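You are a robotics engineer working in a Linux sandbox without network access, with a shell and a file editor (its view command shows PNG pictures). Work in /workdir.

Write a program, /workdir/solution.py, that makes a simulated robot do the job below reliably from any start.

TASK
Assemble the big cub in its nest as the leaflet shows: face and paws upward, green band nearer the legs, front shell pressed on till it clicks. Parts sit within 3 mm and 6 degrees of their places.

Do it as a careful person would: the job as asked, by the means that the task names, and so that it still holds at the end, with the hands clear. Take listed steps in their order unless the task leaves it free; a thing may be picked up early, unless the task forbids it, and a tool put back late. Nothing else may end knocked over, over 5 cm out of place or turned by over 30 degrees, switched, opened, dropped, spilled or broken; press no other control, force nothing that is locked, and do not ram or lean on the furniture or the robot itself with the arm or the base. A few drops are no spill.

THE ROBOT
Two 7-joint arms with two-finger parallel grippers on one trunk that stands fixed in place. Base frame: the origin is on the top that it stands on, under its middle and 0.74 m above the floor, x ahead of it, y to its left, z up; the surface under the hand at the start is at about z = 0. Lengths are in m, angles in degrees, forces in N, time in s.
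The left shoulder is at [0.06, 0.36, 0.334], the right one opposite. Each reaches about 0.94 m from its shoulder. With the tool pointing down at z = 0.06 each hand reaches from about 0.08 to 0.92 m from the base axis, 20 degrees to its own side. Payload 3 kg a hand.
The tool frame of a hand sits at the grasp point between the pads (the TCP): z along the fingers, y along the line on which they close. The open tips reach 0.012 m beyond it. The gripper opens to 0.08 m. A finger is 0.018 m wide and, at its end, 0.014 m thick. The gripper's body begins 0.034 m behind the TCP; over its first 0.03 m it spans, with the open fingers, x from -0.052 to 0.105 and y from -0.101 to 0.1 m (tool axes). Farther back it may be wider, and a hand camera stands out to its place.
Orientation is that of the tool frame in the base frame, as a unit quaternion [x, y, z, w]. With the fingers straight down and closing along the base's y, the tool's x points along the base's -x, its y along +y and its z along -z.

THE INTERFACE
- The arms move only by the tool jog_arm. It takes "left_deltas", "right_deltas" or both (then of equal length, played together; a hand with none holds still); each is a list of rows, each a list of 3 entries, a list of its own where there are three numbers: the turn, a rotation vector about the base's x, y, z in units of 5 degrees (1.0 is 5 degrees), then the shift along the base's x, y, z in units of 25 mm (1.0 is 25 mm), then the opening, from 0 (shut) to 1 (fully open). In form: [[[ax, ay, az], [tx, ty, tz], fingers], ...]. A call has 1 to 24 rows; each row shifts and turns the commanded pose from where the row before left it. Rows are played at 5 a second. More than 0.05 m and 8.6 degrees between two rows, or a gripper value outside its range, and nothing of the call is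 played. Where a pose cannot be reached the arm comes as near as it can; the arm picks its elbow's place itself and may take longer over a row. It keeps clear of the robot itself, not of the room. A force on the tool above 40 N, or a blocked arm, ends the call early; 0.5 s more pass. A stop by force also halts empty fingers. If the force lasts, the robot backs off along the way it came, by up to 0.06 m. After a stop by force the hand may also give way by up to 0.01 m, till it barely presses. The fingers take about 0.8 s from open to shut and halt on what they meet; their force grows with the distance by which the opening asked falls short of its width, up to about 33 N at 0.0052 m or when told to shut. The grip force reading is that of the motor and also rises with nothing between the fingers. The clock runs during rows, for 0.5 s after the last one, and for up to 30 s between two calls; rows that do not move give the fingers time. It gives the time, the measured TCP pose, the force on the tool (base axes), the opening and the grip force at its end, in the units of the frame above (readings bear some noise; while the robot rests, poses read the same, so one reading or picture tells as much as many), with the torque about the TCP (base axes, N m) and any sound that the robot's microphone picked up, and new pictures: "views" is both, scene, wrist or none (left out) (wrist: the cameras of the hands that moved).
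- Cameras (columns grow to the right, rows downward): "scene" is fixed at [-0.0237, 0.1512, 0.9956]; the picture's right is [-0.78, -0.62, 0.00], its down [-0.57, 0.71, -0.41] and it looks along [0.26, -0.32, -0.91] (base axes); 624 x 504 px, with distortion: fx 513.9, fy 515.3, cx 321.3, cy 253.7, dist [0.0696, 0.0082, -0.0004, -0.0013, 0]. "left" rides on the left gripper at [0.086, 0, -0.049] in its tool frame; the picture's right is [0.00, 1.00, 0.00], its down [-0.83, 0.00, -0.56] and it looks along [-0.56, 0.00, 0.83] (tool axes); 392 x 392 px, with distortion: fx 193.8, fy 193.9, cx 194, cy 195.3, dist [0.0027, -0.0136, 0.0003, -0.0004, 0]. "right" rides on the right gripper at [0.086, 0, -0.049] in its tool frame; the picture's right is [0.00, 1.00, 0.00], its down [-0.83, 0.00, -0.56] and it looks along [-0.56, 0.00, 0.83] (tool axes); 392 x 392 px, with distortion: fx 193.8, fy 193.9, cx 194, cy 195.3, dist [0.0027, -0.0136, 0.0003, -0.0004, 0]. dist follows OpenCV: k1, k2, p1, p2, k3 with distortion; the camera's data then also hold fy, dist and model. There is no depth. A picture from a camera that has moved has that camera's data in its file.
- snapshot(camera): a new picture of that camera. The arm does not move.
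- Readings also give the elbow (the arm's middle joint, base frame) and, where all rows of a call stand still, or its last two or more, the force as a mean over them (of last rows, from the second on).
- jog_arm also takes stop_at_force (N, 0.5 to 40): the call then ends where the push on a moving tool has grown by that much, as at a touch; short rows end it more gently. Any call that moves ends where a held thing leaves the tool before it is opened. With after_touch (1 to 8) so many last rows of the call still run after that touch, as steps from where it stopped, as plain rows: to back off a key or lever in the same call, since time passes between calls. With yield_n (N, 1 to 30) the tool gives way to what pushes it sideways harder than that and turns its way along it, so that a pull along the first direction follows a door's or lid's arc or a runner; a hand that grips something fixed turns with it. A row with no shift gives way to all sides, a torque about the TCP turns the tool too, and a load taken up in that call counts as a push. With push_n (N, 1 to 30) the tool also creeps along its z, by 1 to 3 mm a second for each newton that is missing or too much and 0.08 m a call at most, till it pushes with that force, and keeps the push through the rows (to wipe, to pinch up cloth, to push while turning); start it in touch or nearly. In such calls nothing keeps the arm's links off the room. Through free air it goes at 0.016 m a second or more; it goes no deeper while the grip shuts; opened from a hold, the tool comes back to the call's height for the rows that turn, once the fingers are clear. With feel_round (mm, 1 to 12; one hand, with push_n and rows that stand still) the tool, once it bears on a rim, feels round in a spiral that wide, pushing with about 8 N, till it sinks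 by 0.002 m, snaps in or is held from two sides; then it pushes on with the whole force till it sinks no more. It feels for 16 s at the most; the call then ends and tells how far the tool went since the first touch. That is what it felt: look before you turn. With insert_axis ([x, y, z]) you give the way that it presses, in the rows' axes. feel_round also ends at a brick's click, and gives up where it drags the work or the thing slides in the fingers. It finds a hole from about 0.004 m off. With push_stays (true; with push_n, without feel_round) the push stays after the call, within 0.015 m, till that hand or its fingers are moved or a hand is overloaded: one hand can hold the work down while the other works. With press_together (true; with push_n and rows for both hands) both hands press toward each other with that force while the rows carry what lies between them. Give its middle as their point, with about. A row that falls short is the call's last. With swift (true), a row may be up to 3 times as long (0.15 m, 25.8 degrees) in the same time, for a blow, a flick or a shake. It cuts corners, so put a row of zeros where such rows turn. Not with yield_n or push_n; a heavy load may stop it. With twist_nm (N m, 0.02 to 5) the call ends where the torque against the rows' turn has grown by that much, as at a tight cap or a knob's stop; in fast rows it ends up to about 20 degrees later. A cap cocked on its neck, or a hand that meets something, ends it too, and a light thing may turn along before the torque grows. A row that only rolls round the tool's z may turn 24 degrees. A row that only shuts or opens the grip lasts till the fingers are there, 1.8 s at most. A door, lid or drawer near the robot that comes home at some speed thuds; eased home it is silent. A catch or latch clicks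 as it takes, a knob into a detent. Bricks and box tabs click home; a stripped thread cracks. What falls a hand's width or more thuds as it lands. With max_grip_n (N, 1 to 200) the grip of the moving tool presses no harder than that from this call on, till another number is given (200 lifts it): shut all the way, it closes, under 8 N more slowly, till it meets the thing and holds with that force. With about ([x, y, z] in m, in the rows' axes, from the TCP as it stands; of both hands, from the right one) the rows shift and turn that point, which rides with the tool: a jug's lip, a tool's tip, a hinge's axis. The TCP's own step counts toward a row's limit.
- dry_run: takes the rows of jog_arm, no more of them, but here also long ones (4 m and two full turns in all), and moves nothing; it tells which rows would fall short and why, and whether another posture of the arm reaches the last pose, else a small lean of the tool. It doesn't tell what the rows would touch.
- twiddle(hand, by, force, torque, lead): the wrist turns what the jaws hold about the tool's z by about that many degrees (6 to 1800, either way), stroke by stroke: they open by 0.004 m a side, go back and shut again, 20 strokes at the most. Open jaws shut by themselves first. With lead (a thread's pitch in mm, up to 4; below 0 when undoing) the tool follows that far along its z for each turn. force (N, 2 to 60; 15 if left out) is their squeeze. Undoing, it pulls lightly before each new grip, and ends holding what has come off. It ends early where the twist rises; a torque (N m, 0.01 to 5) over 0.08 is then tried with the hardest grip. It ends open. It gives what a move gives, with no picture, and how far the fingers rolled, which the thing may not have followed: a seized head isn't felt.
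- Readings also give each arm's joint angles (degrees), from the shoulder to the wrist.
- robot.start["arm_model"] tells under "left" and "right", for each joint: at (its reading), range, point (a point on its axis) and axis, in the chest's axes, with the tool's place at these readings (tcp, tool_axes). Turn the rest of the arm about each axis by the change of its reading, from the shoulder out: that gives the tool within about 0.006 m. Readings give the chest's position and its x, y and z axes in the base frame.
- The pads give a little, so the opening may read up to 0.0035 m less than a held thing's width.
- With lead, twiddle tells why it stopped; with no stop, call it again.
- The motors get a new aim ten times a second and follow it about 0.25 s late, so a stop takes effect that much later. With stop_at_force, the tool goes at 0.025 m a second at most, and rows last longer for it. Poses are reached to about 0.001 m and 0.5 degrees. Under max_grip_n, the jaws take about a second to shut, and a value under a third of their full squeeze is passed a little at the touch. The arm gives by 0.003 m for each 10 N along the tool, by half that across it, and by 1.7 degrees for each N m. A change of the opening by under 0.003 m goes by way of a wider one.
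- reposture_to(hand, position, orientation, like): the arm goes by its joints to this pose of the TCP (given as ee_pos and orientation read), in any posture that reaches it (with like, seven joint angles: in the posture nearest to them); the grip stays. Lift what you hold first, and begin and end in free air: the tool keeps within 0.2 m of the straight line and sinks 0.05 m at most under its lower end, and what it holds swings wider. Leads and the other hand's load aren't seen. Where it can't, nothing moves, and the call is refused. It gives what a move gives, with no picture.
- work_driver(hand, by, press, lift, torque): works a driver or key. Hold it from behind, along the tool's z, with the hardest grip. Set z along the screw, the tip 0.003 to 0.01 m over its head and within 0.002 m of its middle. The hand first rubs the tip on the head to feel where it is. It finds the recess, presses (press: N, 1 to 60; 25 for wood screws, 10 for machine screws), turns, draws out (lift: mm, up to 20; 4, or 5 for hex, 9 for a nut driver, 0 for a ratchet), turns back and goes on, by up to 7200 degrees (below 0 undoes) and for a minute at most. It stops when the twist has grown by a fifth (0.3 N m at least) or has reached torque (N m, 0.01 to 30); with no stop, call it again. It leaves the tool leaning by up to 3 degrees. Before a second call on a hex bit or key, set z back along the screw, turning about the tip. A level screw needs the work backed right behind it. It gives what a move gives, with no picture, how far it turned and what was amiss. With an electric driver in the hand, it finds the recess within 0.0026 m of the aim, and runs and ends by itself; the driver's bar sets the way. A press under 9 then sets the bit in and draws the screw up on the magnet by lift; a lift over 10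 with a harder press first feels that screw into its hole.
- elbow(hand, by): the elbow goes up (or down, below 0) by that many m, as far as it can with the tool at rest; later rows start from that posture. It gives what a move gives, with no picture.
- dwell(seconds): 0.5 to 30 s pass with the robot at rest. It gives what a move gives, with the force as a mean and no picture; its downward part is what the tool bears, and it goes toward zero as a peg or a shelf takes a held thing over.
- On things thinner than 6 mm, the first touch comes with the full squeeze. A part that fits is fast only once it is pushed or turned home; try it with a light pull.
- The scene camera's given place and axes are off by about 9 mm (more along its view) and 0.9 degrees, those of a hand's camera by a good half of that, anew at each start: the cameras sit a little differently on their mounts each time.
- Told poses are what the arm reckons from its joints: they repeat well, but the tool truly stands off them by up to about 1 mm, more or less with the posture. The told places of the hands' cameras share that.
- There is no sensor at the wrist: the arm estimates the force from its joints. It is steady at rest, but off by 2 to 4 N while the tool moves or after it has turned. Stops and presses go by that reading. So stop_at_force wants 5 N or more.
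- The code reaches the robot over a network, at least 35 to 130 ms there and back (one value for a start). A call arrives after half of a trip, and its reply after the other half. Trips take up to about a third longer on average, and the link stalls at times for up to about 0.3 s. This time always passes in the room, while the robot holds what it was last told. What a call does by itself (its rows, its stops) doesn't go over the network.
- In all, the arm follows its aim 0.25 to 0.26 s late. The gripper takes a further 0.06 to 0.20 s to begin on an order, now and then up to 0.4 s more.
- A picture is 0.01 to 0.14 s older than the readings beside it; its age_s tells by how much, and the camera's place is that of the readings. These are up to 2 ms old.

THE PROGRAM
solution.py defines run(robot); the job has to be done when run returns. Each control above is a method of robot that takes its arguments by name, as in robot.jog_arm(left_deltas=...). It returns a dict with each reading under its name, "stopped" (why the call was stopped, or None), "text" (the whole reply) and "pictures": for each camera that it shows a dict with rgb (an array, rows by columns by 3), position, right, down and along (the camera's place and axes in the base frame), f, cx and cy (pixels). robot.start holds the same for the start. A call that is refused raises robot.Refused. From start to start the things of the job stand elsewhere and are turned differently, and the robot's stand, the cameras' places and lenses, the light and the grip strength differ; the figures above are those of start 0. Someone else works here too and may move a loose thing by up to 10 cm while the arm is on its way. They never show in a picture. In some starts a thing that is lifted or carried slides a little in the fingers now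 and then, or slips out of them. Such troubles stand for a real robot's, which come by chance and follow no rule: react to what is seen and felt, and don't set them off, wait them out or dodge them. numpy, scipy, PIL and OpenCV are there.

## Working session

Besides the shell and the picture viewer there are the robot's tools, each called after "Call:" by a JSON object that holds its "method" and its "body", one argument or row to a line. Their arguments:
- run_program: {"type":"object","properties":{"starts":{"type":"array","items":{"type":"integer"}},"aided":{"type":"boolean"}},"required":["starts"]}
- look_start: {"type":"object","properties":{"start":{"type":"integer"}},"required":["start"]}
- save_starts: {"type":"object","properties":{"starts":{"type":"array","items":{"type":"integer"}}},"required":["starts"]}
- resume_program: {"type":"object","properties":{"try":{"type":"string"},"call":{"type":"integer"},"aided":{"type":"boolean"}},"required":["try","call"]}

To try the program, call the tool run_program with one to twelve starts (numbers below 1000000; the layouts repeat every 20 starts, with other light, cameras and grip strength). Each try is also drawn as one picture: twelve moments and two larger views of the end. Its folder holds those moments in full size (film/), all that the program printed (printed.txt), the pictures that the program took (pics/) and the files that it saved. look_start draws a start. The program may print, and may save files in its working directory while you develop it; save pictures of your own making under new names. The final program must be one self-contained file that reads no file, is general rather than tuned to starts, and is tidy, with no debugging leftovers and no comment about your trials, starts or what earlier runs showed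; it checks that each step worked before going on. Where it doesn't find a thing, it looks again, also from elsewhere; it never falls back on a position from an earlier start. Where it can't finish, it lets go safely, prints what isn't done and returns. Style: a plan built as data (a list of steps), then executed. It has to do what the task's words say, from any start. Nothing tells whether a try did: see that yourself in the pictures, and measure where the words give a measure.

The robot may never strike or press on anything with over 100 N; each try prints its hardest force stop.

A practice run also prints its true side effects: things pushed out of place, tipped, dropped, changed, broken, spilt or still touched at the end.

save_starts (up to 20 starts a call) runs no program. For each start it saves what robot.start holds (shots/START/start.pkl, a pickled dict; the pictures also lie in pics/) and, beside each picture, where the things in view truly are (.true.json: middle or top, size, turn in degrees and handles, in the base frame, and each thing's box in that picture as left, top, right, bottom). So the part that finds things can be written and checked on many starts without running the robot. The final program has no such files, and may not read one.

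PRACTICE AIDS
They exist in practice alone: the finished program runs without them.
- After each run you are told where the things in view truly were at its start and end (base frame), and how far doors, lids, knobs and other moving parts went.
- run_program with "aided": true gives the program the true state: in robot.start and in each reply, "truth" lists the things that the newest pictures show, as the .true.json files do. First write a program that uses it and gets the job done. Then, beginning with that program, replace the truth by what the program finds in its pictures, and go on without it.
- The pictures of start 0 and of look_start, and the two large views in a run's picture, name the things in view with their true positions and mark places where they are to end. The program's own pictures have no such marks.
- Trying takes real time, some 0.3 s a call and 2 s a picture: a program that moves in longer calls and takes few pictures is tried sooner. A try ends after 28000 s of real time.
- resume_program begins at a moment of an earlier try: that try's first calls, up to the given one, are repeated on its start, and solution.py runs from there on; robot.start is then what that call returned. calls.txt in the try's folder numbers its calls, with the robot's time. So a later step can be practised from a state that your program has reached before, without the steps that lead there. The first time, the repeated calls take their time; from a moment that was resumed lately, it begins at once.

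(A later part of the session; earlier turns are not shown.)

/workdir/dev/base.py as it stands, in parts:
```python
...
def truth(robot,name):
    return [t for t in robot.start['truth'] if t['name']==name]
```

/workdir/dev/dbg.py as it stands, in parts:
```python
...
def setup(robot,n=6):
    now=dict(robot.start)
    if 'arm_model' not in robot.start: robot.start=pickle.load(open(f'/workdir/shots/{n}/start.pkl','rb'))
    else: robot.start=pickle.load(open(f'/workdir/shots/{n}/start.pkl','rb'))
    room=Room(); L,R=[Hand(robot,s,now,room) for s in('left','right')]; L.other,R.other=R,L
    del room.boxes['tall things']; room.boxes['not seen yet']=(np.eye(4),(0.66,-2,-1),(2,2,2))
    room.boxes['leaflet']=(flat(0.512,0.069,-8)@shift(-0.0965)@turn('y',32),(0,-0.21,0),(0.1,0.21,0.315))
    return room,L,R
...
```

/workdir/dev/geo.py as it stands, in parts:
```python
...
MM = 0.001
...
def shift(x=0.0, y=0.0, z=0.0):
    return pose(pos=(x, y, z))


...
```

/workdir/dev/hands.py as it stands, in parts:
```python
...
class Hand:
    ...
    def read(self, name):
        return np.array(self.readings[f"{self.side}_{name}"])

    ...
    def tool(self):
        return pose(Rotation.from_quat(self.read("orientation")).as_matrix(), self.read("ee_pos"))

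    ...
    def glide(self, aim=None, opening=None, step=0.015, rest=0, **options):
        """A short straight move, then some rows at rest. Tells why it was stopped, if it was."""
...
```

```bash
cd /workdir && cat dev/hands.py dev/see.py
```

```text
from room import *


# ---------------------------------------------------------------- the hands

class Look(Picture):
    """A picture from a hand's camera, with what the hand itself hides in it."""

    def __init__(self, data, hand):
        super().__init__(data)
        self.hand, self.tool = hand, self.told @ inv(MOUNT)
        self.fingers = [(finger_shape(hand.read("opening")), self.tool)]

    @property
    def eye(self):
        return self.told @ self.hand.correction


class Hand:
    """One arm: where it is, where it may go, and its moves."""

    CLEAR = 0.008  # the room that a moving hand leaves round itself

    def __init__(self, robot, side, readings, room):
        self.robot, self.side, self.readings, self.room = robot, side, readings, room
        self.linkage = Linkage(robot.start, side)
        self.other = None
        self.aim, self.opening = self.tool, FULL_OPENING  # as last ordered
        self.correction, self.calibrated = np.eye(4), False  # from the camera's told pose to its true one
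        self.load = np.zeros((0, 3))  # points of what it holds, in the tool frame
        self.rng = np.random.default_rng(0)
        self.sign = 1 if side == "left" else -1

    def read(self, name):
        return np.array(self.readings[f"{self.side}_{name}"])

    @property
    def tool(self):
        return pose(Rotation.from_quat(self.read("orientation")).as_matrix(), self.read("ee_pos"))

    @property
    def posture(self):
        return self.read("joint angles")

    def call(self, control, **arguments):
        try:
            reply = getattr(self.robot, control)(**arguments)
        except self.robot.Refused as refusal:
            raise Trouble(f"the robot refused {control}: {refusal}") from refusal
        self.readings.update(reply)
        return reply

    def look(self):
        return Look(self.call("snapshot", camera=self.side)["pictures"][self.side], self)

    # -- where it may go

    def tool_slack(self, gap, tools, opening, load, margin):
        """How much more room than they need the hand, the fingers and the load have at these tool poses."""
        fingers = np.concatenate([FINGER_BALLS * (1, side, 1, 1) + (0, side * opening / 2, 0, 0) for side in (1, -1)])
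        small = np.concatenate([fingers, np.c_[load, 0 * load[:, 0]]])
        centres, palm = apply(tools, small[:, :3]), apply(tools, HAND_BALLS[:, :3])
        feet = [hand.linkage for hand in (self, self.other)]
        feet = [np.concatenate([getattr(k, what)[k.link == 0] for k in feet]) for what in ("balls", "radii")]
        whole, radii = np.concatenate([centres, palm], 1), np.r_[small[:, 3], HAND_BALLS[:, 3]]
        return np.minimum.reduce([gap(centres, small[:, 3]) - margin, gap(palm, HAND_BALLS[:, 3]) - 0.005,
                                  (mast_gap(whole) - radii).min(1), ball_gaps(whole, radii, *feet) - 0.005])

    def arm_slack(self, gap, postures):
        """The same for the arm's links, and the tool's poses."""
        tools, balls = self.linkage.body(postures)
        links = (self.linkage.link >= 2) & (self.linkage.link < 7)
        other = self.other.linkage
        return np.minimum(gap(balls[:, links], self.linkage.radii[links]) - 0.012,
                          self.linkage.own_gap(balls, other.body(self.other.posture)[1][0], other.radii)), tools

    def follow(self, gap, chains, seeds):
        """For chains of tool poses, each begun near its seed: the first posture, its cost and the least slack."""
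        kin, cost, least, first = self.linkage, 0, 1, None
        for k in range(chains.shape[1]):
            found, reached = kin.solve(chains[:, k], seeds, 12 if k else 25)
            slack = np.where(reached, self.arm_slack(gap, found)[0], -1)
            spare = np.minimum(found - kin.limits[:, 0], kin.limits[:, 1] - found)
            own = 1500 * np.maximum(0.045 - slack, 0) + 2 * np.maximum((10, 10, 10, 6, 10, 10, 12) - spare, 0).sum(1)
            own += np.maximum(np.abs(found - seeds).max(1) - 20, 0) if k else 0
            cost, least = cost + own / chains.shape[1], np.minimum(least, slack)
            seeds, first = found, found if first is None else first
        return first, cost + 0.2 * np.abs(first[:, [2, 4]]).sum(1) + 0.01 * np.abs(first - self.posture).sum(1), least

    def postures_for(self, chains):
        """For each chain of tool poses the best posture to begin it in, and its cost (infinite where none will do)."""
        chains, tries, kin, gap = np.array(chains), 24, self.linkage, self.room.survey()
        reach = chains[:, 0, :2, 3] - kin.pivots[0, :2]
        seeds = np.tile([0.0, 10, 0, 150, 0, 25, 0], (len(chains), tries, 1))
        seeds[..., 2] = np.r_[0, 0, self.rng.uniform(-80, 80, tries - 2)]
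        seeds[..., 0] = np.degrees(np.arctan2(reach[:, 1:], reach[:, :1])) * kin.axes[0, 2] - seeds[..., 2]
        seeds[..., 4] = np.r_[[0] * 14, self.rng.uniform(-160, 160, tries - 14)]
        seeds[..., 6] = np.tile([-130, 40], tries // 2)
        rows = np.arange(len(chains))[:, None]
        for scatter in (20, 8, 0):
            first, cost, least = self.follow(gap, np.repeat(chains, tries, 0), seeds.reshape(-1, 7))
            first, cost = first.reshape(-1, tries, 7), (cost + 1000 * (least <= 0)).reshape(-1, tries)
            best = np.argsort(cost, 1)[:, :4]
            seeds = np.tile(first[rows, best], (1, tries // 4, 1))
            seeds[:, 4:] += self.rng.normal(0, scatter, seeds[:, 4:].shape)
        return seeds[:, 0], np.where(cost.min(1) < 1000, cost.min(1), np.inf)

    # -- moves

    def travel(self, aim, posture):
        """Goes through free air, by a planned route, to a tool pose in the given posture."""
        gap = self.room.survey()

        def slack(postures):
            links, tools = self.arm_slack(gap, postures)
            return np.minimum(links - 0.02, self.tool_slack(gap, tools, float(self.read("opening")), self.load, self.CLEAR))

        route = find_route(self.linkage, slack, self.posture, posture, len(self.load) > 0, self.rng)
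        stops = [stop for a, b in zip(route, route[1:]) for stop in np.linspace(
            a, b, int((np.abs(b - a) / ([45] * 6 + [200])).max()) + 2)[1:]]
        for stop, tool in zip(stops, [*self.linkage.tool(stops)[:-1], aim]):
            reply = self.call("reposture_to", hand=self.side, position=tool[:3, 3].tolist(), like=stop.tolist(),
                              orientation=Rotation.from_matrix(tool[:3, :3]).as_quat().tolist())
            self.aim = self.tool if reply["stopped"] else tool
            if reply["stopped"] or np.abs(self.posture - stop).max() > 12:
                raise Trouble(f"the {self.side} arm left its route: {reply['stopped']}")

    def rows(self, aim, step):
        offset = aim[:3, 3] - self.aim[:3, 3]
        spin = Rotation.from_matrix(aim[:3, :3] @ self.aim[:3, :3].T).as_rotvec(degrees=True)
        count = min(int(max(np.linalg.norm(offset) / step, np.linalg.norm(spin) / 6)) + 1, 20)
        return [[(spin / 5 / count).tolist(), (offset / 0.025 / count).tolist(), self.opening / FULL_OPENING]] * count

    def glide(self, aim=None, opening=None, step=0.015, rest=0, **options):
        """A short straight move, then some rows at rest. Tells why it was stopped, if it was."""
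        aim = self.aim if aim is None else aim
        self.opening = self.opening if opening is None else float(min(opening, FULL_OPENING))
        rows = self.rows(aim, step) + self.rows(self.aim, step) * rest
        stopped = self.call("jog_arm", **{f"{self.side}_deltas": rows}, views="none", **options)["stopped"]
        self.aim = self.tool if stopped else aim
        return stopped

    def reaches(self, aim):
        reply = self.call("dry_run", **{f"{self.side}_deltas": self.rows(aim, 0.015)})
        return "fall short" not in reply["text"]
from hands import *


# ---------------------------------------------------------------- fitting shapes to pictures

TRUST = np.ones((OTHER + 1, OTHER + 1))  # how much an edge between two colours counts
for pair, trust in (((BORE, TABLE), 0), ((BORE, PLATE), 0), ((BORE, MARK), 0), ((PLATE, TABLE), 0), ((CREAM, MARK), 0),
                    ((RIM, MARK), 0), ((RIM, CREAM), 0.3), ((PURPLE, CREAM), 0.3), ((PURPLE, TABLE), 0.3)):
    TRUST[pair] = TRUST[pair[::-1]] = trust
JITTER = np.diag([0.15 * MM] * 3 + [0.0007] * 3 + [0.08]) ** 2  # of one picture: shift, turn and bloom (pixels)


def spreads(along, across, up, roll, pitch, yaw):
    """How far a guess may be off in its own frame, given in mm and degrees."""
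    return np.r_[np.array([along, across, up]) * MM, np.radians([roll, pitch, yaw])]


def compare(look, shape, place, others, reach):
    """Normal equations for the twist, in the camera's frame, that lays a shape's outline on the picture's edges.

    Also gives how much of the outline is to be seen and how much of it lies on an edge, in pixels."""
    view = inv(look.eye)
    items = [(s, view @ m) for s, m in [(shape, place), *others, *look.fingers]]
    edge = Drawing(look, items, look.window(apply(items[0][1], shape.points), 8), 3).outline([0], 1.5)
    trust = TRUST[edge["inner"], edge["outer"]]
    if not trust.any():
        return np.zeros((6, 6)), np.zeros(6), np.zeros(2)
    at, inner, outer, normal = (edge[k][trust > 0] for k in ("place", "inner", "outer", "normal"))
    offset, strength = find_edges(look, look.project(at), normal, inner, outer, reach)
    bloom = np.sign(COLOURS[inner].sum(1) - COLOURS[outer].sum(1))
    normal = normal * look.focal
    slope = np.c_[normal, -(normal * at[:, :2]).sum(1) / at[:, 2]] / at[:, 2:]
    jacobian, error, trust = np.c_[slope, np.cross(at, slope), bloom], offset - 0.12 * bloom, trust[trust > 0]
    weight = trust * np.clip(strength / 15, 0, 1) / (1 + (error / (0.2 * reach)) ** 2) / 0.36
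    normals = jacobian.T @ (jacobian * weight[:, None])
    soften = np.linalg.inv(np.eye(7) + normals @ JITTER)
    return ((soften @ normals)[:6, :6], (soften @ jacobian.T @ (weight * error))[:6],
            np.array([trust.sum(), trust @ ((np.abs(error) < 0.8) & (strength > 4))]))


class Fit:
    """The pose in which a shape best explains some pictures."""

    def __init__(self, looks, shape, guess, spread, others=(), reaches=(6, 4, 3, 2, 2, 1.5)):
        self.place, prior = guess, np.diag(np.asarray(spread) ** -2.0)
        for reach in reaches:
            normals, pull, counts = prior.copy(), -prior @ untwist(inv(guess) @ self.place), 0
            for look in looks:
                a, b, count = compare(look, shape, self.place, others, reach)
                carry = carried(inv(look.eye) @ self.place)
                normals, pull, counts = normals + carry.T @ a @ carry, pull + carry.T @ b, counts + count
            self.place = self.place @ twist(np.linalg.solve(normals, pull))
        self.spread = np.sqrt(np.diag(np.linalg.inv(normals)))
        self.seen, self.match = counts[0], counts[1] / (counts[0] + 10)


def calibrate(hand, looks, nest, others=(), reaches=(12, 9, 6, 4, 3, 2, 1.5)):
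    """Finds, from pictures of the nest, both how the hand's camera truly sits and where the nest is."""
    prior = np.diag(np.r_[spreads(5, 5, 5, 0.8, 0.8, 0.8), spreads(20, 20, 0.01, 0.01, 0.01, 10)] ** -2.0)
    guess = nest
    for reach in reaches:
        normals, pull, counts = prior.copy(), -prior @ np.r_[untwist(hand.correction), untwist(inv(guess) @ nest)], 0
        for look in looks:
            a, b, count = compare(look, SHAPES["nest"], nest, others, reach)
            carry = np.c_[-np.eye(6), carried(inv(look.eye) @ nest)]
            normals, pull, counts = normals + carry.T @ a @ carry, pull + carry.T @ b, counts + count
        step = np.linalg.solve(normals, pull)
        hand.correction, nest = hand.correction @ twist(step[:6]), nest @ twist(step[6:])
    return nest, counts[1] / (counts[0] + 10)
```

```bash
cd /workdir && cat dev/dbg.py dev/e10.py dev/mk.sh; cat dev/e9.py
```

```text
import pickle
np.set_printoptions(suppress=True,linewidth=170)
def fmt(X): return f"{(X[:3,3]*1000).round(2)} {Rotation.from_matrix(X[:3,:3]).as_euler('ZYX',degrees=True).round(2)}"
LOG=[]
def say(h,tag):
    l=h.readings; print(tag,h.side,'t',l['time'],fmt(h.tool@DOWN),'err',((h.tool-h.aim)[:3,3]*1000).round(1),'F',h.read('ft_force'),'M',h.read('moment'),'op',h.read('opening'),h.read('finger_force'),'q',h.posture.round(),[x for x in l['text'].split('\n') if 'sound' in x or 'click' in x],flush=True)
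def look(h,tag):
    k=h.look(); p=dict(h.readings['pictures'][h.side]); p.update(tag=tag,side=h.side,opening=float(h.read('opening')),H=h.correction.copy(),truth=h.readings.get('truth')); LOG.append(p)
    pickle.dump(LOG,open('log.pkl','wb')); return k
def go(h,*chain):
    q,c=h.postures_for([chain])
    if not np.isfinite(c[0]): raise Trouble('no posture')
    h.travel(chain[0],q[0])
def setup(robot,n=6):
    now=dict(robot.start)
    if 'arm_model' not in robot.start: robot.start=pickle.load(open(f'/workdir/shots/{n}/start.pkl','rb'))
    else: robot.start=pickle.load(open(f'/workdir/shots/{n}/start.pkl','rb'))
    room=Room(); L,R=[Hand(robot,s,now,room) for s in('left','right')]; L.other,R.other=R,L
    del room.boxes['tall things']; room.boxes['not seen yet']=(np.eye(4),(0.66,-2,-1),(2,2,2))
    room.boxes['leaflet']=(flat(0.512,0.069,-8)@shift(-0.0965)@turn('y',32),(0,-0.21,0),(0.1,0.21,0.315))
    return room,L,R
def park(h): go(h,flat(0.33,0.36*h.sign,0,0.5)@DOWN)
def run(robot):
    room,L,R=setup(robot)
    (L.correction,R.correction),(N,_)=pickle.load(open('/workdir/dev/H6.pkl','rb'))
    room.boxes['nest']=(N,(-0.072,-0.075,-1),(0.092,0.075,0.018))
    shell=N@shift(0.0003,-0.001,0.01); built=[(SHAPES['nest'],N),(SHAPES['back shell'],shell)]
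    for kind,post in(('leg','left leg'),('arm','right arm'),('head','head')):
        x,y,yaw=POSTS[post]; built.append((SHAPES[kind],shell@flat(x*MM,y*MM,yaw,0.008)))
    room.clouds['built']=np.concatenate([apply(m,s.cloud) for s,m in built[1:]])
    h=R; kind='front shell'; S=SHAPES[kind]; X=flat(0.3312,0.187,-15); G=shift(-0.003,0,0.0135)@DOWN; op=0.066
    go(h,X@shift(z=0.035)@G,X@G); h.glide(opening=op+0.01,rest=2); k=look(h,kind+' hover')
    f=Fit([k],S,X,spreads(3,3,0.2,.2,.2,5),reaches=(8,6,4,3,2,2,1.5)); X=flat(f.place[0,3],f.place[1,3],yaw_of(f.place)); print(fmt(f.place),f.match,f.seen)
    h.glide(X@G,opening=op,rest=2); say(h,'at'); k=look(h,kind+' at')
    f=Fit([k],S,f.place,spreads(3,3,0.2,.2,.2,5)); print(fmt(f.place),f.match,f.seen); G=inv(f.place)@k.tool
    h.glide(opening=0,max_grip_n=20,rest=2); say(h,'shut')
    h.glide(shift(z=0.025)@h.aim,rest=2); say(h,'lifted'); k=look(h,kind+' lifted')
    f=Fit([k],S,k.tool@inv(G),spreads(1,1,1,2,3,3)); print('before',fmt(G@DOWN)); G=inv(f.place)@k.tool; print('in hand',fmt(G@DOWN),f.spread.round(4),f.match,f.seen)
    h.load=apply(inv(G),S.sketch); seat=shift(z=0.0211)
    # show the underside to the other camera
    M=flat(0.3,-0.08,90,0.3)@turn('y',-60)@DOWN; go(h,M); c=(M@inv(G))[:3,3]
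    for yaw,pitch in((-90,-25),(-70,-40),(-110,-30)):
        T=turn('z',yaw)@turn('y',pitch)@DOWN; T[:3,3]=c-(T@MOUNT)[:3,2]*0.22-(T@MOUNT)[:3,3]
        try: go(L,T); look(L,'under')
        except Trouble as e: print(e)
    park(L)
    go(h,shell@seat@shift(z=0.02)@G); h.glide(rest=2)
    for up in (0.011,0.008):
        say(h,'over'); k=look(h,kind+' over')
        f=Fit([k],S,k.tool@inv(G),spreads(0.5,0.5,0.5,1,1,1),built,reaches=(3,2,2,1.5)); print('in hand',fmt(inv(f.place)@k.tool@DOWN),f.spread.round(4),f.match,f.seen)
        s=Fit([k],SHAPES['back shell'],shell,spreads(1,1,0.5,0.2,0.2,1),built[:1]+built[2:]+[(S,f.place)],reaches=(4,3,2,2,1.5)); print('shell',fmt(inv(N)@s.place),s.spread.round(4),s.match,s.seen)
        n=Fit([k],SHAPES['nest'],N,spreads(1,1,0.5,0.2,0.2,1),built[1:]+[(S,f.place)],reaches=(4,3,2,2,1.5)); print('nest',fmt(inv(N)@n.place),n.spread.round(4),n.match,n.seen)
        print('part on seat',fmt(inv(s.place@seat)@f.place))
        want=s.place@seat@shift(z=up); h.glide(want@inv(f.place)@h.aim,rest=2,step=0.004)
    top=h.aim; say(h,'top')
    for dz in range(2,12):
        h.glide(shift(z=-dz*MM)@top,rest=2); say(h,f'down {dz}')
        if h.read('ft_force')[2]>5: break
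    look(h,kind+' down'); h.glide(opening=op-0.006,rest=2); say(h,'open'); h.load=h.load[:0]
    h.glide(shift(z=0.035)@h.aim,rest=2); k=look(h,kind+' placed')
    f=Fit([k],S,shell@seat,spreads(1,1,2,2,2,3),built); print('placed',fmt(inv(shell@seat)@f.place),f.spread.round(4),f.match,f.seen)
    h.glide(opening=0)
    top=shell@seat@shift(z=0.0172+0.0123+0.006)@DOWN; h.glide(top,rest=2)
    for dz in range(2,22):
        st=h.glide(shift(z=-dz*MM)@top,rest=2); say(h,f'press {dz}')
        if st or 'click' in h.readings['text']: print(h.readings['text'],[k for k in h.readings]); break
    h.glide(top@shift(z=-0.01),opening=0); h.glide(opening=0.08,rest=2); k=look(h,kind+' pressed')
    f=Fit([k],S,shell@seat,spreads(1,1,2,2,2,3),built); print('pressed',fmt(inv(shell@seat)@f.place),f.spread.round(4),f.match,f.seen)
#!/bin/bash
# concatenate modules into solution.py
cd /workdir/dev; cat "$@" | grep -v -E '^from (geo|kin|shapes|see0|see|room|job|hands|find) import' > ../solution.py
def run(robot):
    room,L,R=setup(robot)
    (L.correction,R.correction),(N,_)=pickle.load(open('/workdir/dev/H6.pkl','rb'))
    room.boxes['nest']=(N,(-0.072,-0.075,-1),(0.092,0.075,0.018))
    shell=N@shift(z=0.01); built=[(SHAPES['nest'],N),(SHAPES['back shell'],shell)]; room.clouds['shell']=apply(shell,SHAPES['back shell'].cloud)
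    jobs=[(L,'leg','left leg',flat(0.1516,-0.1493,42.4),0.0145,0.036),(L,'leg','right leg',flat(0.422,-0.199,166)@shift(-0.0212),0.0145,0.036),(L,'arm','right arm',flat(0.2833,-0.2089,153),0.0145,0.034),(R,'head','head',flat(0.3252,0.335,7.1),0.019,0.064)]
    for i,j in enumerate(jobs): room.clouds[j[2]]=apply(j[3],SHAPES[j[1]].cloud)
    park(R)
    for h,kind,post,X,z,op in jobs:
        print('=====',post)
        if h is R: park(L)
        S=SHAPES[kind]; G=shift(0.033 if kind=='head' else 0.030,0,z)@DOWN
        go(h,X@shift(z=0.035)@G,X@G); h.glide(opening=op+0.01,rest=2); k=look(h,kind+' hover')
        f=Fit([k],S,X,spreads(3,3,0.2,2,2,5),reaches=(8,6,4,3,2,2,1.5)); X=flat(f.place[0,3],f.place[1,3],yaw_of(f.place)); print(fmt(f.place),f.match,f.seen)
        h.glide(X@G,opening=op,rest=2); say(h,'at'); k=look(h,kind+' at')
        f=Fit([k],S,f.place,spreads(3,3,0.2,2,2,5)); print(fmt(f.place),f.match,f.seen); G=inv(f.place)@k.tool
        h.glide(opening=0,max_grip_n=20,rest=2); say(h,'shut'); del room.clouds[post]
        h.glide(shift(z=0.025)@h.aim,rest=2); say(h,'lifted'); k=look(h,kind+' lifted')
        f=Fit([k],S,k.tool@inv(G),spreads(1,1,1,2,3,3)); print('before',fmt(G@DOWN)); G=inv(f.place)@k.tool; print('in hand',fmt(G@DOWN),f.spread.round(4),f.match,f.seen)
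        h.load=apply(inv(G),S.sketch); x,y,yaw=POSTS[post]; seat=flat(x*MM,y*MM,yaw,0.008)
        go(h,shell@seat@shift(z=0.024)@G); h.glide(rest=2)
        for up in (0.0155,0.009):
            say(h,'over'); k=look(h,kind+' over')
            f=Fit([k],S,k.tool@inv(G),spreads(0.5,0.5,0.5,1,1,1),built,reaches=(3,2,2,1.5)); print('in hand',fmt(inv(f.place)@k.tool@DOWN),f.spread.round(4),f.match,f.seen)
            s=Fit([k],SHAPES['back shell'],shell,spreads(1,1,0.5,0.2,0.2,1),built[:1]+built[2:]+[(S,f.place)],reaches=(4,3,2,2,1.5)); print('shell',fmt(inv(N)@s.place),s.spread.round(4),s.match,s.seen)
            n=Fit([k],SHAPES['nest'],N,spreads(1,1,0.5,0.2,0.2,1),built[1:]+[(S,f.place)],reaches=(4,3,2,2,1.5)); print('nest',fmt(inv(N)@n.place),n.spread.round(4),n.match,n.seen)
            print('part on seat',fmt(inv(s.place@seat)@f.place))
            want=s.place@seat@shift(z=up); h.glide(want@inv(f.place)@h.aim,rest=2,step=0.004)
        top=h.aim
        for dz in (0.003,0.005,0.007,0.008,0.009,0.010):
            h.glide(shift(z=-dz)@top,rest=2); say(h,f'down {dz}')
            if h.read('ft_force')[2]>5: break
        look(h,kind+' down'); h.glide(opening=op-0.006,rest=2); say(h,'open'); h.load=h.load[:0]
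        h.glide(shift(z=0.035)@h.aim,rest=2); k=look(h,kind+' placed')
        f=Fit([k],S,shell@seat,spreads(1,1,1,2,2,3),built); print('placed',fmt(inv(shell@seat)@f.place),f.spread.round(4),f.match,f.seen)
        built.append((S,f.place)); room.clouds[post]=apply(f.place,S.cloud)
```

```bash
cd /workdir && ls runs/012_start6 runs/012_start6/pics | head -50; grep -n -i -E "heard|click|sound" -r runs/*/printed.txt runs/*/calls.txt | cut -c1-400 | head -20; tail -30 runs/012_start6/printed.txt | cut -c1-600
```

```text
runs/012_start6:
calls.txt
film
film.png
log.pkl
pics
printed.txt
solution.py

runs/012_start6/pics:
269_right.json
269_right.png
274_right.json
274_right.png
276_right.json
276_right.png
279_right.json
279_right.png
283_left.json
283_left.png
286_left.json
286_left.png
288_left.json
288_left.png
293_right.json
293_right.png
295_right.json
295_right.png
306_right.json
306_right.png
309_right.json
309_right.png
336_right.json
336_right.png
runs/012_start6/printed.txt:72:stopped in row 3 (right hand): the force on the tool passed its limit at 40 N (the readings are from after the stop); the commanded pose is now the measured one ['stopped', 'text', 'time', 'left_ee_pos', 'left_orientation', 'left_ft_force', 'left_moment', 'left_opening', 'left_finger_force', 'left_joint angles', 'left_elbow', 'right_ee_pos', 'right_orientation', 'rig
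press 17 right t 381.2 [240.5  30.5  59.9] [-0.34  0.    0.11] err [ 0.3  0.9 10.3] F [-2.9 -7.3 28.8] M [-0.11 -0.03  0.  ] op 0.0 21.3 q [ 67.  15.  -1. 150.   1.  15.  64.] []
press 18 right t 382.4 [240.5  30.5  59.9] [-0.34  0.    0.11] err [ 0.3  0.9 11.3] F [-3.5 -8.4 31.5] M [-0.11 -0.01 -0.01] op 0.0 21.0 q [ 67.  15.  -1. 150.   1.  15.  64.] []
press 19 right t 383.6 [240.6  30.4  59.8] [-0.34  0.    0.23] err [ 0.4  0.8 12.2] F [-5.4 -7.8 33.8] M [-0.11  0.02  0.01] op 0.0 21.2 q [ 66.  15.  -1. 150.   2.  15.  64.] []
press 20 right t 384.7 [240.6  30.5  59.8] [-0.34  0.    0.11] err [ 0.4  0.9 13.2] F [ -4.4 -10.   36.8] M [-0.19  0.02 -0.02] op 0.0 20.8 q [ 67.  15.  -1. 150.   1.  15.  64.] []
press 21 right t 385.8 [240.8  30.8  60.2] [-0.46  0.    0.11] err [0. 0. 0.] F [-0.3 -1.1  8.4] M [-0.02 -0.06  0.04] op 0.0 0.1 q [ 67.  15.  -1. 150.   1.  15.  65.] []
time: 385.8
left_ee_pos: [0.3299, 0.36, 0.5002]
left_orientation: [-0.002, 1.0, -0.001, -0.002]
left_ft_force: [-1.8, -0.3, -0.5]
left_mean force: [-1.72, -0.3, -0.59]
left_moment: [-0.03, -0.07, 0.2]
left_opening: 0.0277
left_finger_force: 0.1
left_joint angles: [-0.4, -51.2, 0.2, 136.9, 0.2, 94.4, -0.1]
left_elbow: [-0.1338, 0.3581, 0.596]
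right_ee_pos: [0.2408, 0.0308, 0.0602]
right_orientation: [0.004, 1.0, 0.001, 0.0]
right_ft_force: [-0.3, -1.1, 8.4]
right_mean force: [-4.88, -10.9, 38.69]
right_moment: [-0.02, -0.06, 0.04]
right_opening: 0.0
right_finger_force: 0.1
right_joint angles: [66.6, 15.4, -1.2, 149.6, 1.4, 15.0, 64.6]
right_elbow: [0.1258, -0.2109, 0.617]
right joints allow a turn about the tool's z of: [100.0, -320.0]
chest position: [-0.0, -0.0001, 0.3341]
chest axes: [[1.0, 0.0, 0.0], [0.0, 1.0, 0.0], [0.0, 0.0, 1.0]]
stops so far: 2, the hardest at 40 N
stopped in row 3 (right hand): the force on the tool passed its limit at 40 N (the readings are from after the stop); the commanded pose is now the measured one ['stopped', 'text', 'time', 'left_ee_pos', 'left_orientation', 'left_ft_force', 'left_moment', 'left_opening', 'left_finger_force', 'left_joint angles', 'left_elbow', 'right_ee_pos', 'right_orientation', 'right_ft_force', 'right_moment', 'right_opening', 'right_finger_force', 'right_joint angles', 'right_elbow', 'chest position', 'chest axes', 'stops so far', 'taken', 'truth', 'pictures', 'arm_model', 'left_mean force', 'right_mean for
pressed [-0.46  0.4  -0.44] [ 3.85  0.41 -0.86] [0.0003 0.0002 0.0002 0.0082 0.0059 0.0057] 0.9221789883268483 247.0
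```

```bash
cd /workdir && tail -40 runs/012_start6/calls.txt | cut -c1-300; cat shots/6/pics/000_scene.true.json | head -c 3000
```

```text
253 343.7 s jog_arm
254 343.7 s snapshot
255 346.1 s jog_arm
256 347.3 s jog_arm
257 348.4 s jog_arm
258 349.6 s jog_arm
259 350.8 s jog_arm
260 351.9 s jog_arm
261 353.1 s jog_arm
262 354.2 s jog_arm
263 355.4 s jog_arm
264 355.4 s snapshot
265 357.2 s jog_arm
266 358.8 s jog_arm
267 358.9 s snapshot
268 361.5 s jog_arm
269 362.7 s jog_arm
270 363.9 s jog_arm
271 365.0 s jog_arm
272 366.2 s jog_arm
273 367.3 s jog_arm
274 368.5 s jog_arm
275 369.7 s jog_arm
276 370.8 s jog_arm
277 372.0 s jog_arm
278 373.1 s jog_arm
279 374.3 s jog_arm
280 375.4 s jog_arm
281 376.6 s jog_arm
282 377.8 s jog_arm
283 378.9 s jog_arm
284 380.1 s jog_arm
285 381.2 s jog_arm
286 382.4 s jog_arm
287 383.6 s jog_arm
288 384.7 s jog_arm
289 385.8 s jog_arm
290 386.7 s jog_arm
291 388.5 s jog_arm
292 388.5 s snapshot
{"time_s": 0.0, "things": [{"name": "back shell", "centre": [0.22, 0.196, 0.014], "size": [0.05, 0.058, 0.027], "yaw": -104.0, "tilt": 0, "foot_top_z": [0.0, 0.027], "box": [283, 287, 313, 314]}, {"name": "big cub arm", "centre": [0.265, -0.2, 0.009], "size": [0.017, 0.053, 0.018], "yaw": 63.0, "tilt": 3, "foot_top_z": [-0.001, 0.018], "box": [477, 417, 510, 435]}, {"name": "big cub arm", "centre": [0.093, 0.162, 0.009], "size": [0.017, 0.053, 0.018], "yaw": -34.0, "tilt": 3, "foot_top_z": [-0.001, 0.018], "box": [253, 339, 264, 368]}, {"name": "big cub leg", "centre": [0.167, -0.136, 0.014], "size": [0.02, 0.054, 0.027], "yaw": -47.0, "tilt": 0, "foot_top_z": [0.0, 0.027], "box": [414, 419, 429, 458]}, {"name": "big cub leg", "centre": [0.422, -0.199, 0.014], "size": [0.02, 0.054, 0.027], "yaw": 76.0, "tilt": 0, "foot_top_z": [0.0, 0.027], "box":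 [532, 355, 559, 375]}, {"name": "big cub head", "centre": [0.351, 0.338, 0.018], "size": [0.051, 0.063, 0.035], "yaw": -83.0, "tilt": 0, "foot_top_z": [0.0, 0.035], "box": [287, 215, 314, 240]}, {"name": "front shell", "centre": [0.332, 0.187, 0.009], "size": [0.05, 0.058, 0.017], "yaw": -105.0, "tilt": 0, "foot_top_z": [0.0, 0.017], "box": [329, 263, 358, 286]}, {"name": "big cub leaflet", "centre": [0.512, 0.069, 0.133], "size": [0.42, 0.193, 0.265], "yaw": -98.0, "tilt": 0, "foot_top_z": [0.0, 0.265], "box": [344, 87, 588, 354]}]}
```

```bash
cd /workdir && cat > dev/e11.py <<'EOF'
def run(robot):
    room,L,R=setup(robot)
    h=R; h.opening=0; top=h.aim
    def tell(tag):
        r=h.readings; print(tag,(h.tool[:3,3]*1000).round(1),h.read('ft_force'),'heard',r.pop('heard',None),[x for x in r['text'].split('\n') if not x.startswith(('left','right','chest','time','stops'))])
    tell('start')
    for dz in range(1,16):
        h.glide(shift(z=-dz*MM)@top,rest=2); tell(dz)
        if h.read('ft_force')[2]>25: break
    h.glide(opening=0.06,rest=2); tell('open')
EOF
dev/mk.sh geo.py kin.py shapes.py room.py hands.py see.py dbg.py e11.py; sed -n 1,60p runs/012_start6/printed.txt | cut -c1-220
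```

```text
[331.84 186.81  -0.06] [-14.92   0.28  -0.03] 0.9157894736842105 370.0
at right t 315.6 [328.7 187.5  13.8] [-15.06  -0.24  -0.08] err [-0.2 -0.1  0.3] F [ 1.6  1.  -0.1] M [-0.1  0.1  0. ] op 0.0663 0.0 q [ 65.  41.  -1. 111.   1.  28.  78.] []
[331.63 187.09  -0.01] [-15.21   0.39   0.  ] 0.8785425101214575 484.0
shut right t 317.6 [328.7 187.4  13.8] [-15.06  -0.24  -0.08] err [-0.2 -0.2  0.3] F [1.6 0.8 0.1] M [-0.1   0.08  0.03] op 0.0488 18.8 q [ 65.  41.  -1. 111.   1.  28.  78.] []
lifted right t 318.9 [328.9 187.2  38.5] [-15.06  -0.26  -0.2 ] err [-0.  -0.4  0. ] F [ 0.7 -0.2 -0.2] M [ 0.1   0.   -0.02] op 0.0488 18.1 q [ 65.  37.  -1. 112.   1.  30.  78.] []
before [-2.85 -1.21 14.32] [ 0.18 -0.54 -0.14]
in hand [-2.47 -0.4  13.96] [ 0.23 -0.75  0.3 ] [0.0002 0.0002 0.0002 0.0027 0.0023 0.0042] 0.8697674418604651 420.0
over right t 341.0 [237.8  29.5  65.4] [ 0.23 -0.92  0.34] err [0.1 0.3 0.3] F [ 0.5  1.2 -0.2] M [-0.16 -0.09  0.11] op 0.0488 17.5 q [ 68.  14.  -2. 151.   0.  14.  66.] []
in hand [-2.48 -1.13 14.29] [-3.75 -0.04  2.1 ] [0.0004 0.0002 0.0002 0.0067 0.0033 0.0066] 0.6206451612903225 300.0
shell [-1.04 -1.32  9.77] [ 0.44 -0.    0.02] [0.0002 0.0002 0.0002 0.0031 0.0031 0.0082] 0.7842639593908628 147.6
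nest [-0.17 -0.63 -0.36] [ 0.04 -0.02  0.06] [0.0002 0.0002 0.0002 0.0017 0.0015 0.0012] 0.9666666666666667 380.0
part on seat [ 1.17 -0.   20.71] [ 3.51 -0.68 -1.76]
over right t 343.7 [236.7  29.1  56.4] [-3.55  0.06  2.06] err [0.  0.1 1. ] F [-1.1  0.8 -0.4] M [-0.13 -0.26  0.15] op 0.0488 17.7 q [ 66.  16.  -0. 151.   4.  11.  66.] []
in hand [-2.21 -1.55 14.18] [-2.7  -0.79  3.46] [0.0003 0.0002 0.0002 0.0056 0.0052 0.0082] 0.7204385277995301 245.4
shell [-0.82 -1.29  9.85] [ 0.54 -0.02  0.01] [0.0002 0.0002 0.0003 0.0032 0.0033 0.0083] 0.7253989361702127 140.39999999999998
nest [ 0.03 -0.59 -0.24] [-0.02 -0.01  0.04] [0.0002 0.0002 0.0002 0.0017 0.0016 0.0013] 0.9633802816901409 345.0
part on seat [-0.21 -0.15 11.49] [-1.36  0.91 -1.45]
top right t 346.1 [236.9  28.5  52.5] [-2.21 -0.85  3.69] err [ 0.2 -0.2  0.7] F [-0.8  0.6 -0.1] M [-0.11 -0.15  0.12] op 0.0488 18.3 q [ 66.  16.   0. 152.   4.   8.  64.] []
down 2 right t 347.3 [237.   28.7  50.5] [-2.21 -0.85  3.69] err [ 0.3 -0.   0.7] F [-0.3  1.   0.4] M [-0.19 -0.09  0.13] op 0.0488 17.3 q [ 66.  17.   0. 152.   4.   7.  64.] []
down 3 right t 348.4 [236.7  28.8  49.8] [-2.21 -0.85  3.69] err [0.  0.1 1. ] F [-0.5  1.8  0.9] M [-0.17 -0.03  0.11] op 0.0488 17.7 q [ 66.  17.   0. 152.   4.   7.  64.] []
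down 4 right t 349.6 [236.6  29.   49.3] [-2.21 -0.85  3.69] err [-0.1  0.3  1.5] F [-0.4  2.1  1.9] M [-0.17 -0.01  0.1 ] op 0.0488 17.6 q [ 66.  17.   0. 152.   4.   7.  64.] []
down 5 right t 350.8 [236.9  29.4  47.5] [-2.21 -0.84  3.8 ] err [0.2 0.7 0.7] F [0.5 3.  1.6] M [-0.1   0.01  0.07] op 0.0488 18.0 q [ 66.  18.   0. 152.   4.   7.  64.] []
down 6 right t 351.9 [236.7  28.8  46.8] [-2.21 -0.85  3.69] err [0.  0.1 1. ] F [0.4 1.8 0.4] M [-0.17  0.03  0.08] op 0.0488 17.7 q [ 66.  18.   0. 152.   4.   7.  64.] []
down 7 right t 353.1 [236.9  29.2  45.9] [-2.21 -0.85  3.69] err [0.2 0.5 1.1] F [0.2 2.5 1.7] M [-0.22 -0.03  0.03] op 0.0488 17.9 q [ 66.  18.   0. 152.   4.   7.  64.] []
down 8 right t 354.2 [236.9  29.2  45.8] [-2.21 -0.85  3.57] err [0.2 0.5 2. ] F [0.2 1.7 2.9] M [-0.26 -0.02  0.03] op 0.0488 18.0 q [ 66.  18.   0. 152.   4.   7.  64.] []
down 9 right t 355.4 [236.9  29.1  45.4] [-2.2  -0.74  3.45] err [0.2 0.4 2.6] F [-0.3  0.7  5.7] M [-0.34  0.    0.  ] op 0.0488 17.6 q [ 66.  18.   0. 152.   4.   7.  64.] []
open right t 357.2 [236.9  28.9  45.5] [-2.21 -0.85  3.57] err [0.2 0.2 2.7] F [0.3 1.3 0.1] M [-0.2   0.03  0.  ] op 0.0597 0.0 q [ 66.  18.   0. 152.   4.   7.  64.] []
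placed [-0.13  0.89 -0.66] [ 3.86  0.04 -1.25] [0.0004 0.0002 0.0003 0.0087 0.0067 0.0059] 0.9110169491525424 226.0
press 2 right t 363.9 [240.3  29.9  65.2] [-0.34  0.    0.11] err [0.1 0.3 0.6] F [-0.3  0.4  1.8] M [ 0.02 -0.16  0.1 ] op 0.0 20.8 q [ 67.  14.  -1. 150.   1.  16.  64.] []
press 3 right t 365.0 [240.2  30.2  64.4] [-0.34  0.    0.11] err [0.  0.6 0.8] F [-0.2 -0.1  1.6] M [ 0.08 -0.16  0.12] op 0.0 20.3 q [ 67.  15.  -1. 150.   1.  15.  64.] []
press 4 right t 366.2 [240.2  30.3  63.4] [-0.34  0.    0.11] err [0.  0.7 0.8] F [-0.6  0.1  2. ] M [ 0.05 -0.17  0.07] op 0.0 21.1 q [ 67.  15.  -1. 150.   1.  15.  64.] []
press 5 right t 367.3 [240.3  30.2  62.2] [-0.34  0.    0.11] err [0.1 0.6 0.6] F [-0.5  0.1  2.4] M [ 0.03 -0.19  0.04] op 0.0 21.5 q [ 67.  15.  -1. 150.   1.  15.  64.] []
press 6 right t 368.5 [240.3  30.3  61.2] [-0.34  0.    0.11] err [0.1 0.7 0.6] F [-0.9 -0.4  2.3] M [ 0.1  -0.18  0.07] op 0.0 20.7 q [ 67.  15.  -1. 150.   1.  15.  64.] []
press 7 right t 369.7 [240.3  30.2  60.3] [-0.34  0.    0.11] err [0.1 0.6 0.7] F [-1.  -0.5  3.1] M [ 0.11 -0.18  0.08] op 0.0 20.8 q [ 67.  15.  -1. 150.   1.  15.  64.] []
press 8 right t 370.8 [240.3  30.2  60.2] [-0.34  0.    0.11] err [0.1 0.6 1.6] F [-1.2 -1.1  5.2] M [ 0.08 -0.16  0.09] op 0.0 20.6 q [ 67.  15.  -1. 150.   1.  15.  64.] []
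press 9 right t 372.0 [240.3  30.3  60.2] [-0.34  0.    0.11] err [0.1 0.7 2.6] F [-1.5 -1.9  7.8] M [ 0.04 -0.15  0.1 ] op 0.0 20.6 q [ 67.  15.  -1. 150.   1.  15.  64.] []
press 10 right t 373.1 [240.4  30.4  60.1] [-0.34  0.    0.11] err [0.2 0.8 3.5] F [-1.8 -2.8 10.4] M [ 0.02 -0.11  0.07] op 0.0 20.8 q [ 67.  15.  -1. 150.   1.  15.  64.] []
press 11 right t 374.3 [240.4  30.4  60.1] [-0.34 -0.    0.  ] err [0.2 0.8 4.5] F [-2.4 -3.8 13.2] M [ 0.   -0.1   0.06] op 0.0 21.0 q [ 67.  15.  -1. 150.   1.  15.  64.] []
press 12 right t 375.4 [240.3  30.3  60.1] [-0.34 -0.11  0.11] err [0.1 0.7 5.5] F [-1.2 -3.  15.1] M [-0.01 -0.13  0.05] op 0.0 20.7 q [ 67.  15.  -1. 150.   1.  15.  64.] []
press 13 right t 376.6 [240.4  30.5  60. ] [-0.34 -0.    0.  ] err [0.2 0.9 6.4] F [-3.3 -5.1 18.5] M [-0.09 -0.13  0.06] op 0.0 20.9 q [ 67.  15.  -1. 150.   1.  15.  64.] []
press 14 right t 377.8 [240.5  30.2  60. ] [-0.34  0.    0.23] err [0.3 0.6 7.4] F [-3.6 -3.5 20.2] M [-0.05 -0.06  0.06] op 0.0 19.9 q [ 66.  15.  -1. 150.   2.  15.  64.] []
press 15 right t 378.9 [240.5  30.4  59.9] [-0.34  0.    0.23] err [0.3 0.8 8.3] F [-2.4 -5.4 23.2] M [-0.09 -0.08  0.01] op 0.0 20.8 q [ 67.  15.  -1. 150.   1.  15.  64.] []
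press 16 right t 380.1 [240.5  30.4  59.9] [-0.34  0.    0.11] err [0.3 0.8 9.3] F [-2.5 -6.4 26. ] M [-0.1  -0.04  0.01] op 0.0 20.6 q [ 67.  15.  -1. 150.   1.  15.  64.] []
press 17 right t 381.2 [240.5  30.5  59.9] [-0.34  0.    0.11] err [ 0.3  0.9 10.3] F [-2.9 -7.3 28.8] M [-0.11 -0.03  0.  ] op 0.0 21.3 q [ 67.  15.  -1. 150.   1.  15.  64.] []
press 18 right t 382.4 [240.5  30.5  59.9] [-0.34  0.    0.11] err [ 0.3  0.9 11.3] F [-3.5 -8.4 31.5] M [-0.11 -0.01 -0.01] op 0.0 21.0 q [ 67.  15.  -1. 150.   1.  15.  64.] []
press 19 right t 383.6 [240.6  30.4  59.8] [-0.34  0.    0.23] err [ 0.4  0.8 12.2] F [-5.4 -7.8 33.8] M [-0.11  0.02  0.01] op 0.0 21.2 q [ 66.  15.  -1. 150.   2.  15.  64.] []
press 20 right t 384.7 [240.6  30.5  59.8] [-0.34  0.    0.11] err [ 0.4  0.9 13.2] F [ -4.4 -10.   36.8] M [-0.19  0.02 -0.02] op 0.0 20.8 q [ 67.  15.  -1. 150.   1.  15.  64.] []
press 21 right t 385.8 [240.8  30.8  60.2] [-0.46  0.    0.11] err [0. 0. 0.] F [-0.3 -1.1  8.4] M [-0.02 -0.06  0.04] op 0.0 0.1 q [ 67.  15.  -1. 150.   1.  15.  65.] []
time: 385.8
left_ee_pos: [0.3299, 0.36, 0.5002]
left_orientation: [-0.002, 1.0, -0.001, -0.002]
left_ft_force: [-1.8, -0.3, -0.5]
left_mean force: [-1.72, -0.3, -0.59]
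left_moment: [-0.03, -0.07, 0.2]
left_opening: 0.0277
left_finger_force: 0.1
left_joint angles: [-0.4, -51.2, 0.2, 136.9, 0.2, 94.4, -0.1]
left_elbow: [-0.1338, 0.3581, 0.596]
right_ee_pos: [0.2408, 0.0308, 0.0602]
right_orientation: [0.004, 1.0, 0.001, 0.0]
```

Call:
{"method": "resume_program", "body": {
  "try": "runs/012_start6",
  "call": 253,
  "aided": true
}}

```text
start 6: the program ran to its end; ended at 363 s after 16 calls; force stops 0; side effects: none; picture: runs/013_start6/film.png
truly, at the start (base frame, m): back shell middle [0.22, 0.196, 0.014], turned -104.0 degrees; big cub arm middle [0.265, -0.2, 0.009], turned 63.0 degrees; big cub arm middle [0.093, 0.162, 0.009], turned -34.0 degrees; big cub leg middle [0.167, -0.136, 0.014], turned -47.0 degrees; big cub leg middle [0.422, -0.199, 0.014], turned 76.0 degrees; big cub head middle [0.351, 0.338, 0.018], turned -83.0 degrees; front shell middle [0.332, 0.187, 0.009], turned -105.0 degrees; big cub leaflet middle [0.512, 0.069, 0.133], turned -98.0 degrees
truly, at the end (base frame, m): back shell middle [0.24, 0.03, 0.024], turned -89.0 degrees; big cub arm middle [0.257, -0.004, 0.027], turned -158.0 degrees; big cub arm middle [0.093, 0.162, 0.009], turned -34.0 degrees; big cub leg middle [0.205, 0.049, 0.032], turned 60.0 degrees; big cub leg middle [0.422, -0.199, 0.014], turned 76.0 degrees; big cub head middle [0.284, 0.029, 0.036], turned -93.0 degrees; front shell middle [0.24, 0.03, 0.039], turned -89.0 degrees; big cub leaflet middle [0.52, 0.065, 0.133], turned -96.0 degrees
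start [237.   28.9  55.6] [-1.   0.9 -0.2] heard None []
1 [237.1  28.8  54.7] [-0.5  1.5  0.3] heard None []
2 [237.1  28.9  53.6] [-0.5  1.3  0.3] heard None []
3 [236.9  28.8  52.5] [-0.1  1.4  0.3] heard None []
4 [237.   29.   51.5] [0.  1.4 0. ] heard None []
5 [237.1  29.   50.8] [ 0.2  1.3 -0.1] heard None []
6 [237.   28.9  49.6] [ 0.2  1.2 -0.1] heard None []
7 [237.   29.2  48.7] [0.8 1.6 0.7] heard None []
8 [237.2  29.2  47.9] [1.  2.4 0.9] heard None []
9 [237.1  29.2  46.7] [ 1.1  1.4 -0.2] heard None []
10 [237.4  29.3  46.1] [1.2 1.5 0.5] heard None []
11 [237.5  29.4  45.6] [1.3 2.  1.9] heard None []
12 [237.3  29.3  44.9] [3.1 2.3 3.7] heard snap ['heard: snap']
13 [237.2  29.3  44.9] [2.8 2.3 5.1] heard None []
14 [237.2  29.4  44.8] [2.5 1.5 7.5] heard None []
15 [237.2  29.5  44.6] [2.  1.2 9.8] heard None []
open [237.2  29.4  44.9] [ 0.6  1.5 -0.1] heard None []
```

```bash
cd /workdir && cat dev/sheet.py; python3 - <<'EOF'
import pickle,numpy as np
T=pickle.load(open('dev/truth.pkl','rb'))
print(type(T))
for n in range(20):
    t=T[n]
    print(n, end=' ')
    for x in t:
        if isinstance(x,dict): print(f"{x['name'].replace('big cub ','')[:9]}({x['centre'][0]:.2f},{x['centre'][1]:.2f})",end=' ')
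        else: print(x,end=' ')
    print()
EOF
python3 - <<'EOF'
import pickle,numpy as np,cv2
ims=[]
for n in (0,6,15,12):
    s=pickle.load(open(f'/workdir/shots/{n}/start.pkl','rb'))
    ims.append(s['pictures']['scene']['rgb'])
cv2.imwrite('/workdir/v.png',np.vstack([np.hstack(ims[:2]),np.hstack(ims[2:])])[...,::-1])
EOF
```

```text
import pickle,cv2,numpy as np
def proj(p,X):
    X=np.atleast_2d(X)-p['position']
    c=np.stack([X@p['right'],X@p['down'],X@p['along']],-1)
    return np.stack([p['cx']+p['f']*c[:,0]/c[:,2],p['cy']+p['fy']*c[:,1]/c[:,2]],-1),c[:,2]
def crop(p,X,r,size=390):
    (uv,),(z,)=proj(p,X); h=r*p['f']/z
    s=size/(2*h)
    M=np.array([[-s,0,size/2+s*uv[0]],[0,-s,size/2+s*uv[1]]])
    return cv2.warpAffine(p['rgb'][:,:,::-1].copy(),M,(size,size),flags=cv2.INTER_CUBIC)
def sheet(ims,n,fn):
    ims=list(ims)
    while len(ims)%n: ims.append(np.zeros_like(ims[0]))
    cv2.imwrite(fn,np.vstack([np.hstack(ims[i:i+n]) for i in range(0,len(ims),n)]))
<class 'dict'>
0 back shel(0.27,0.14) arm(0.40,0.06) arm(0.12,-0.25) leg(0.34,-0.20) leg(0.36,-0.29) head(0.21,-0.19) front she(0.39,0.15) leaflet(0.55,-0.07) top plate(0.34,-0.49) trial mou(0.54,-0.72) cavity in(0.26,-0.49) cavity in(0.26,-0.56) 
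1 back shel(0.26,0.20) arm(0.28,-0.22) arm(0.12,-0.08) leg(0.20,-0.16) leg(0.36,-0.16) head(0.25,0.32) front she(0.36,0.12) leaflet(0.52,0.07) top plate(0.29,-0.45) 
2 back shel(0.15,0.10) arm(0.22,-0.10) arm(0.14,-0.02) leg(0.36,-0.16) leg(0.25,-0.25) front she(0.38,0.12) leaflet(0.55,-0.10) top plate(0.34,-0.49) 
3 back shel(0.15,0.11) arm(0.27,-0.17) arm(0.19,-0.06) leg(0.34,-0.18) leg(0.39,-0.30) head(0.31,0.31) front she(0.36,0.20) leaflet(0.56,-0.02) top plate(0.34,-0.45) 
4 back shel(0.15,0.16) arm(0.15,-0.17) arm(0.32,-0.06) leg(0.31,-0.12) leg(0.24,-0.12) head(0.11,0.01) front she(0.32,0.20) leaflet(0.49,0.09) 
5 back shel(0.12,0.18) arm(0.09,-0.03) leg(0.34,-0.11) leg(0.38,-0.18) head(0.20,0.38) front she(0.33,0.19) leaflet(0.51,0.12) trial mou(0.49,-0.67) 
6 back shel(0.22,0.20) arm(0.27,-0.20) arm(0.09,0.16) leg(0.17,-0.14) leg(0.42,-0.20) head(0.35,0.34) front she(0.33,0.19) leaflet(0.51,0.07) 
7 back shel(0.26,0.25) arm(0.20,0.01) leg(0.23,-0.10) leg(0.39,-0.19) head(0.24,0.35) front she(0.40,0.27) leaflet(0.55,-0.03) top plate(0.34,-0.40) 
8 back shel(0.26,0.14) arm(0.10,-0.23) arm(0.29,-0.29) leg(0.22,-0.15) leg(0.40,-0.27) head(0.17,0.01) front she(0.36,0.16) leaflet(0.53,0.05) top plate(0.34,-0.49) cavity in(0.26,-0.49) cavity in(0.26,-0.56) 
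9 back shel(0.27,0.20) arm(0.41,0.01) arm(0.39,-0.10) leg(0.24,-0.06) leg(0.32,-0.06) head(0.18,0.19) front she(0.35,0.22) leaflet(0.57,0.11) top plate(0.34,-0.40) 
10 back shel(0.28,0.17) arm(0.24,-0.17) arm(0.11,-0.06) leg(0.41,-0.19) leg(0.35,-0.25) head(0.36,0.20) front she(0.40,0.11) leaflet(0.57,0.02) top plate(0.34,-0.49) 
11 back shel(0.23,0.27) arm(0.17,-0.07) arm(0.39,-0.24) leg(0.40,-0.01) leg(0.41,-0.15) head(0.37,0.33) front she(0.39,0.23) leaflet(0.56,0.13) 
12 back shel(0.15,0.22) arm(0.29,-0.17) arm(0.40,0.05) leg(0.29,-0.01) leg(0.40,-0.07) head(0.34,0.38) front she(0.38,0.28) leaflet(0.56,0.18) 
13 back shel(0.12,0.20) arm(0.26,-0.24) arm(0.36,-0.11) leg(0.34,-0.06) leg(0.19,-0.12) head(0.11,0.03) front she(0.31,0.24) leaflet(0.53,-0.00) top plate(0.29,-0.40) 
14 back shel(0.20,0.13) arm(0.39,-0.12) leg(0.26,-0.13) leg(0.32,-0.23) head(0.37,0.33) front she(0.38,0.17) leaflet(0.56,0.01) top plate(0.34,-0.45) 
15 back shel(0.11,0.13) arm(0.20,-0.21) arm(0.00,-0.19) leg(0.11,-0.17) leg(0.25,-0.28) head(0.01,0.12) leaflet(0.40,-0.08) top plate(0.20,-0.49) 
16 back shel(0.11,0.09) arm(0.20,-0.12) arm(0.32,-0.10) leg(0.34,-0.15) leg(0.28,-0.22) head(0.03,0.11) front she(0.31,0.22) leaflet(0.52,-0.07) top plate(0.29,-0.45) cavity in(0.20,-0.44) 
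17 back shel(0.25,0.21) arm(0.12,0.02) arm(0.18,-0.24) leg(0.28,-0.09) leg(0.33,-0.18) head(0.09,0.22) front she(0.34,0.16) leaflet(0.53,-0.05) 
18 back shel(0.10,0.15) arm(0.35,-0.05) arm(0.34,-0.14) leg(0.27,-0.11) leg(0.19,-0.20) head(0.43,0.30) front she(0.36,0.18) leaflet(0.53,0.02) 
19 back shel(0.22,0.26) arm(0.38,-0.08) arm(0.19,-0.17) leg(0.30,-0.06) leg(0.34,-0.15) head(0.29,0.36) front she(0.38,0.29) leaflet(0.54,0.13) top plate(0.34,-0.40) 
```

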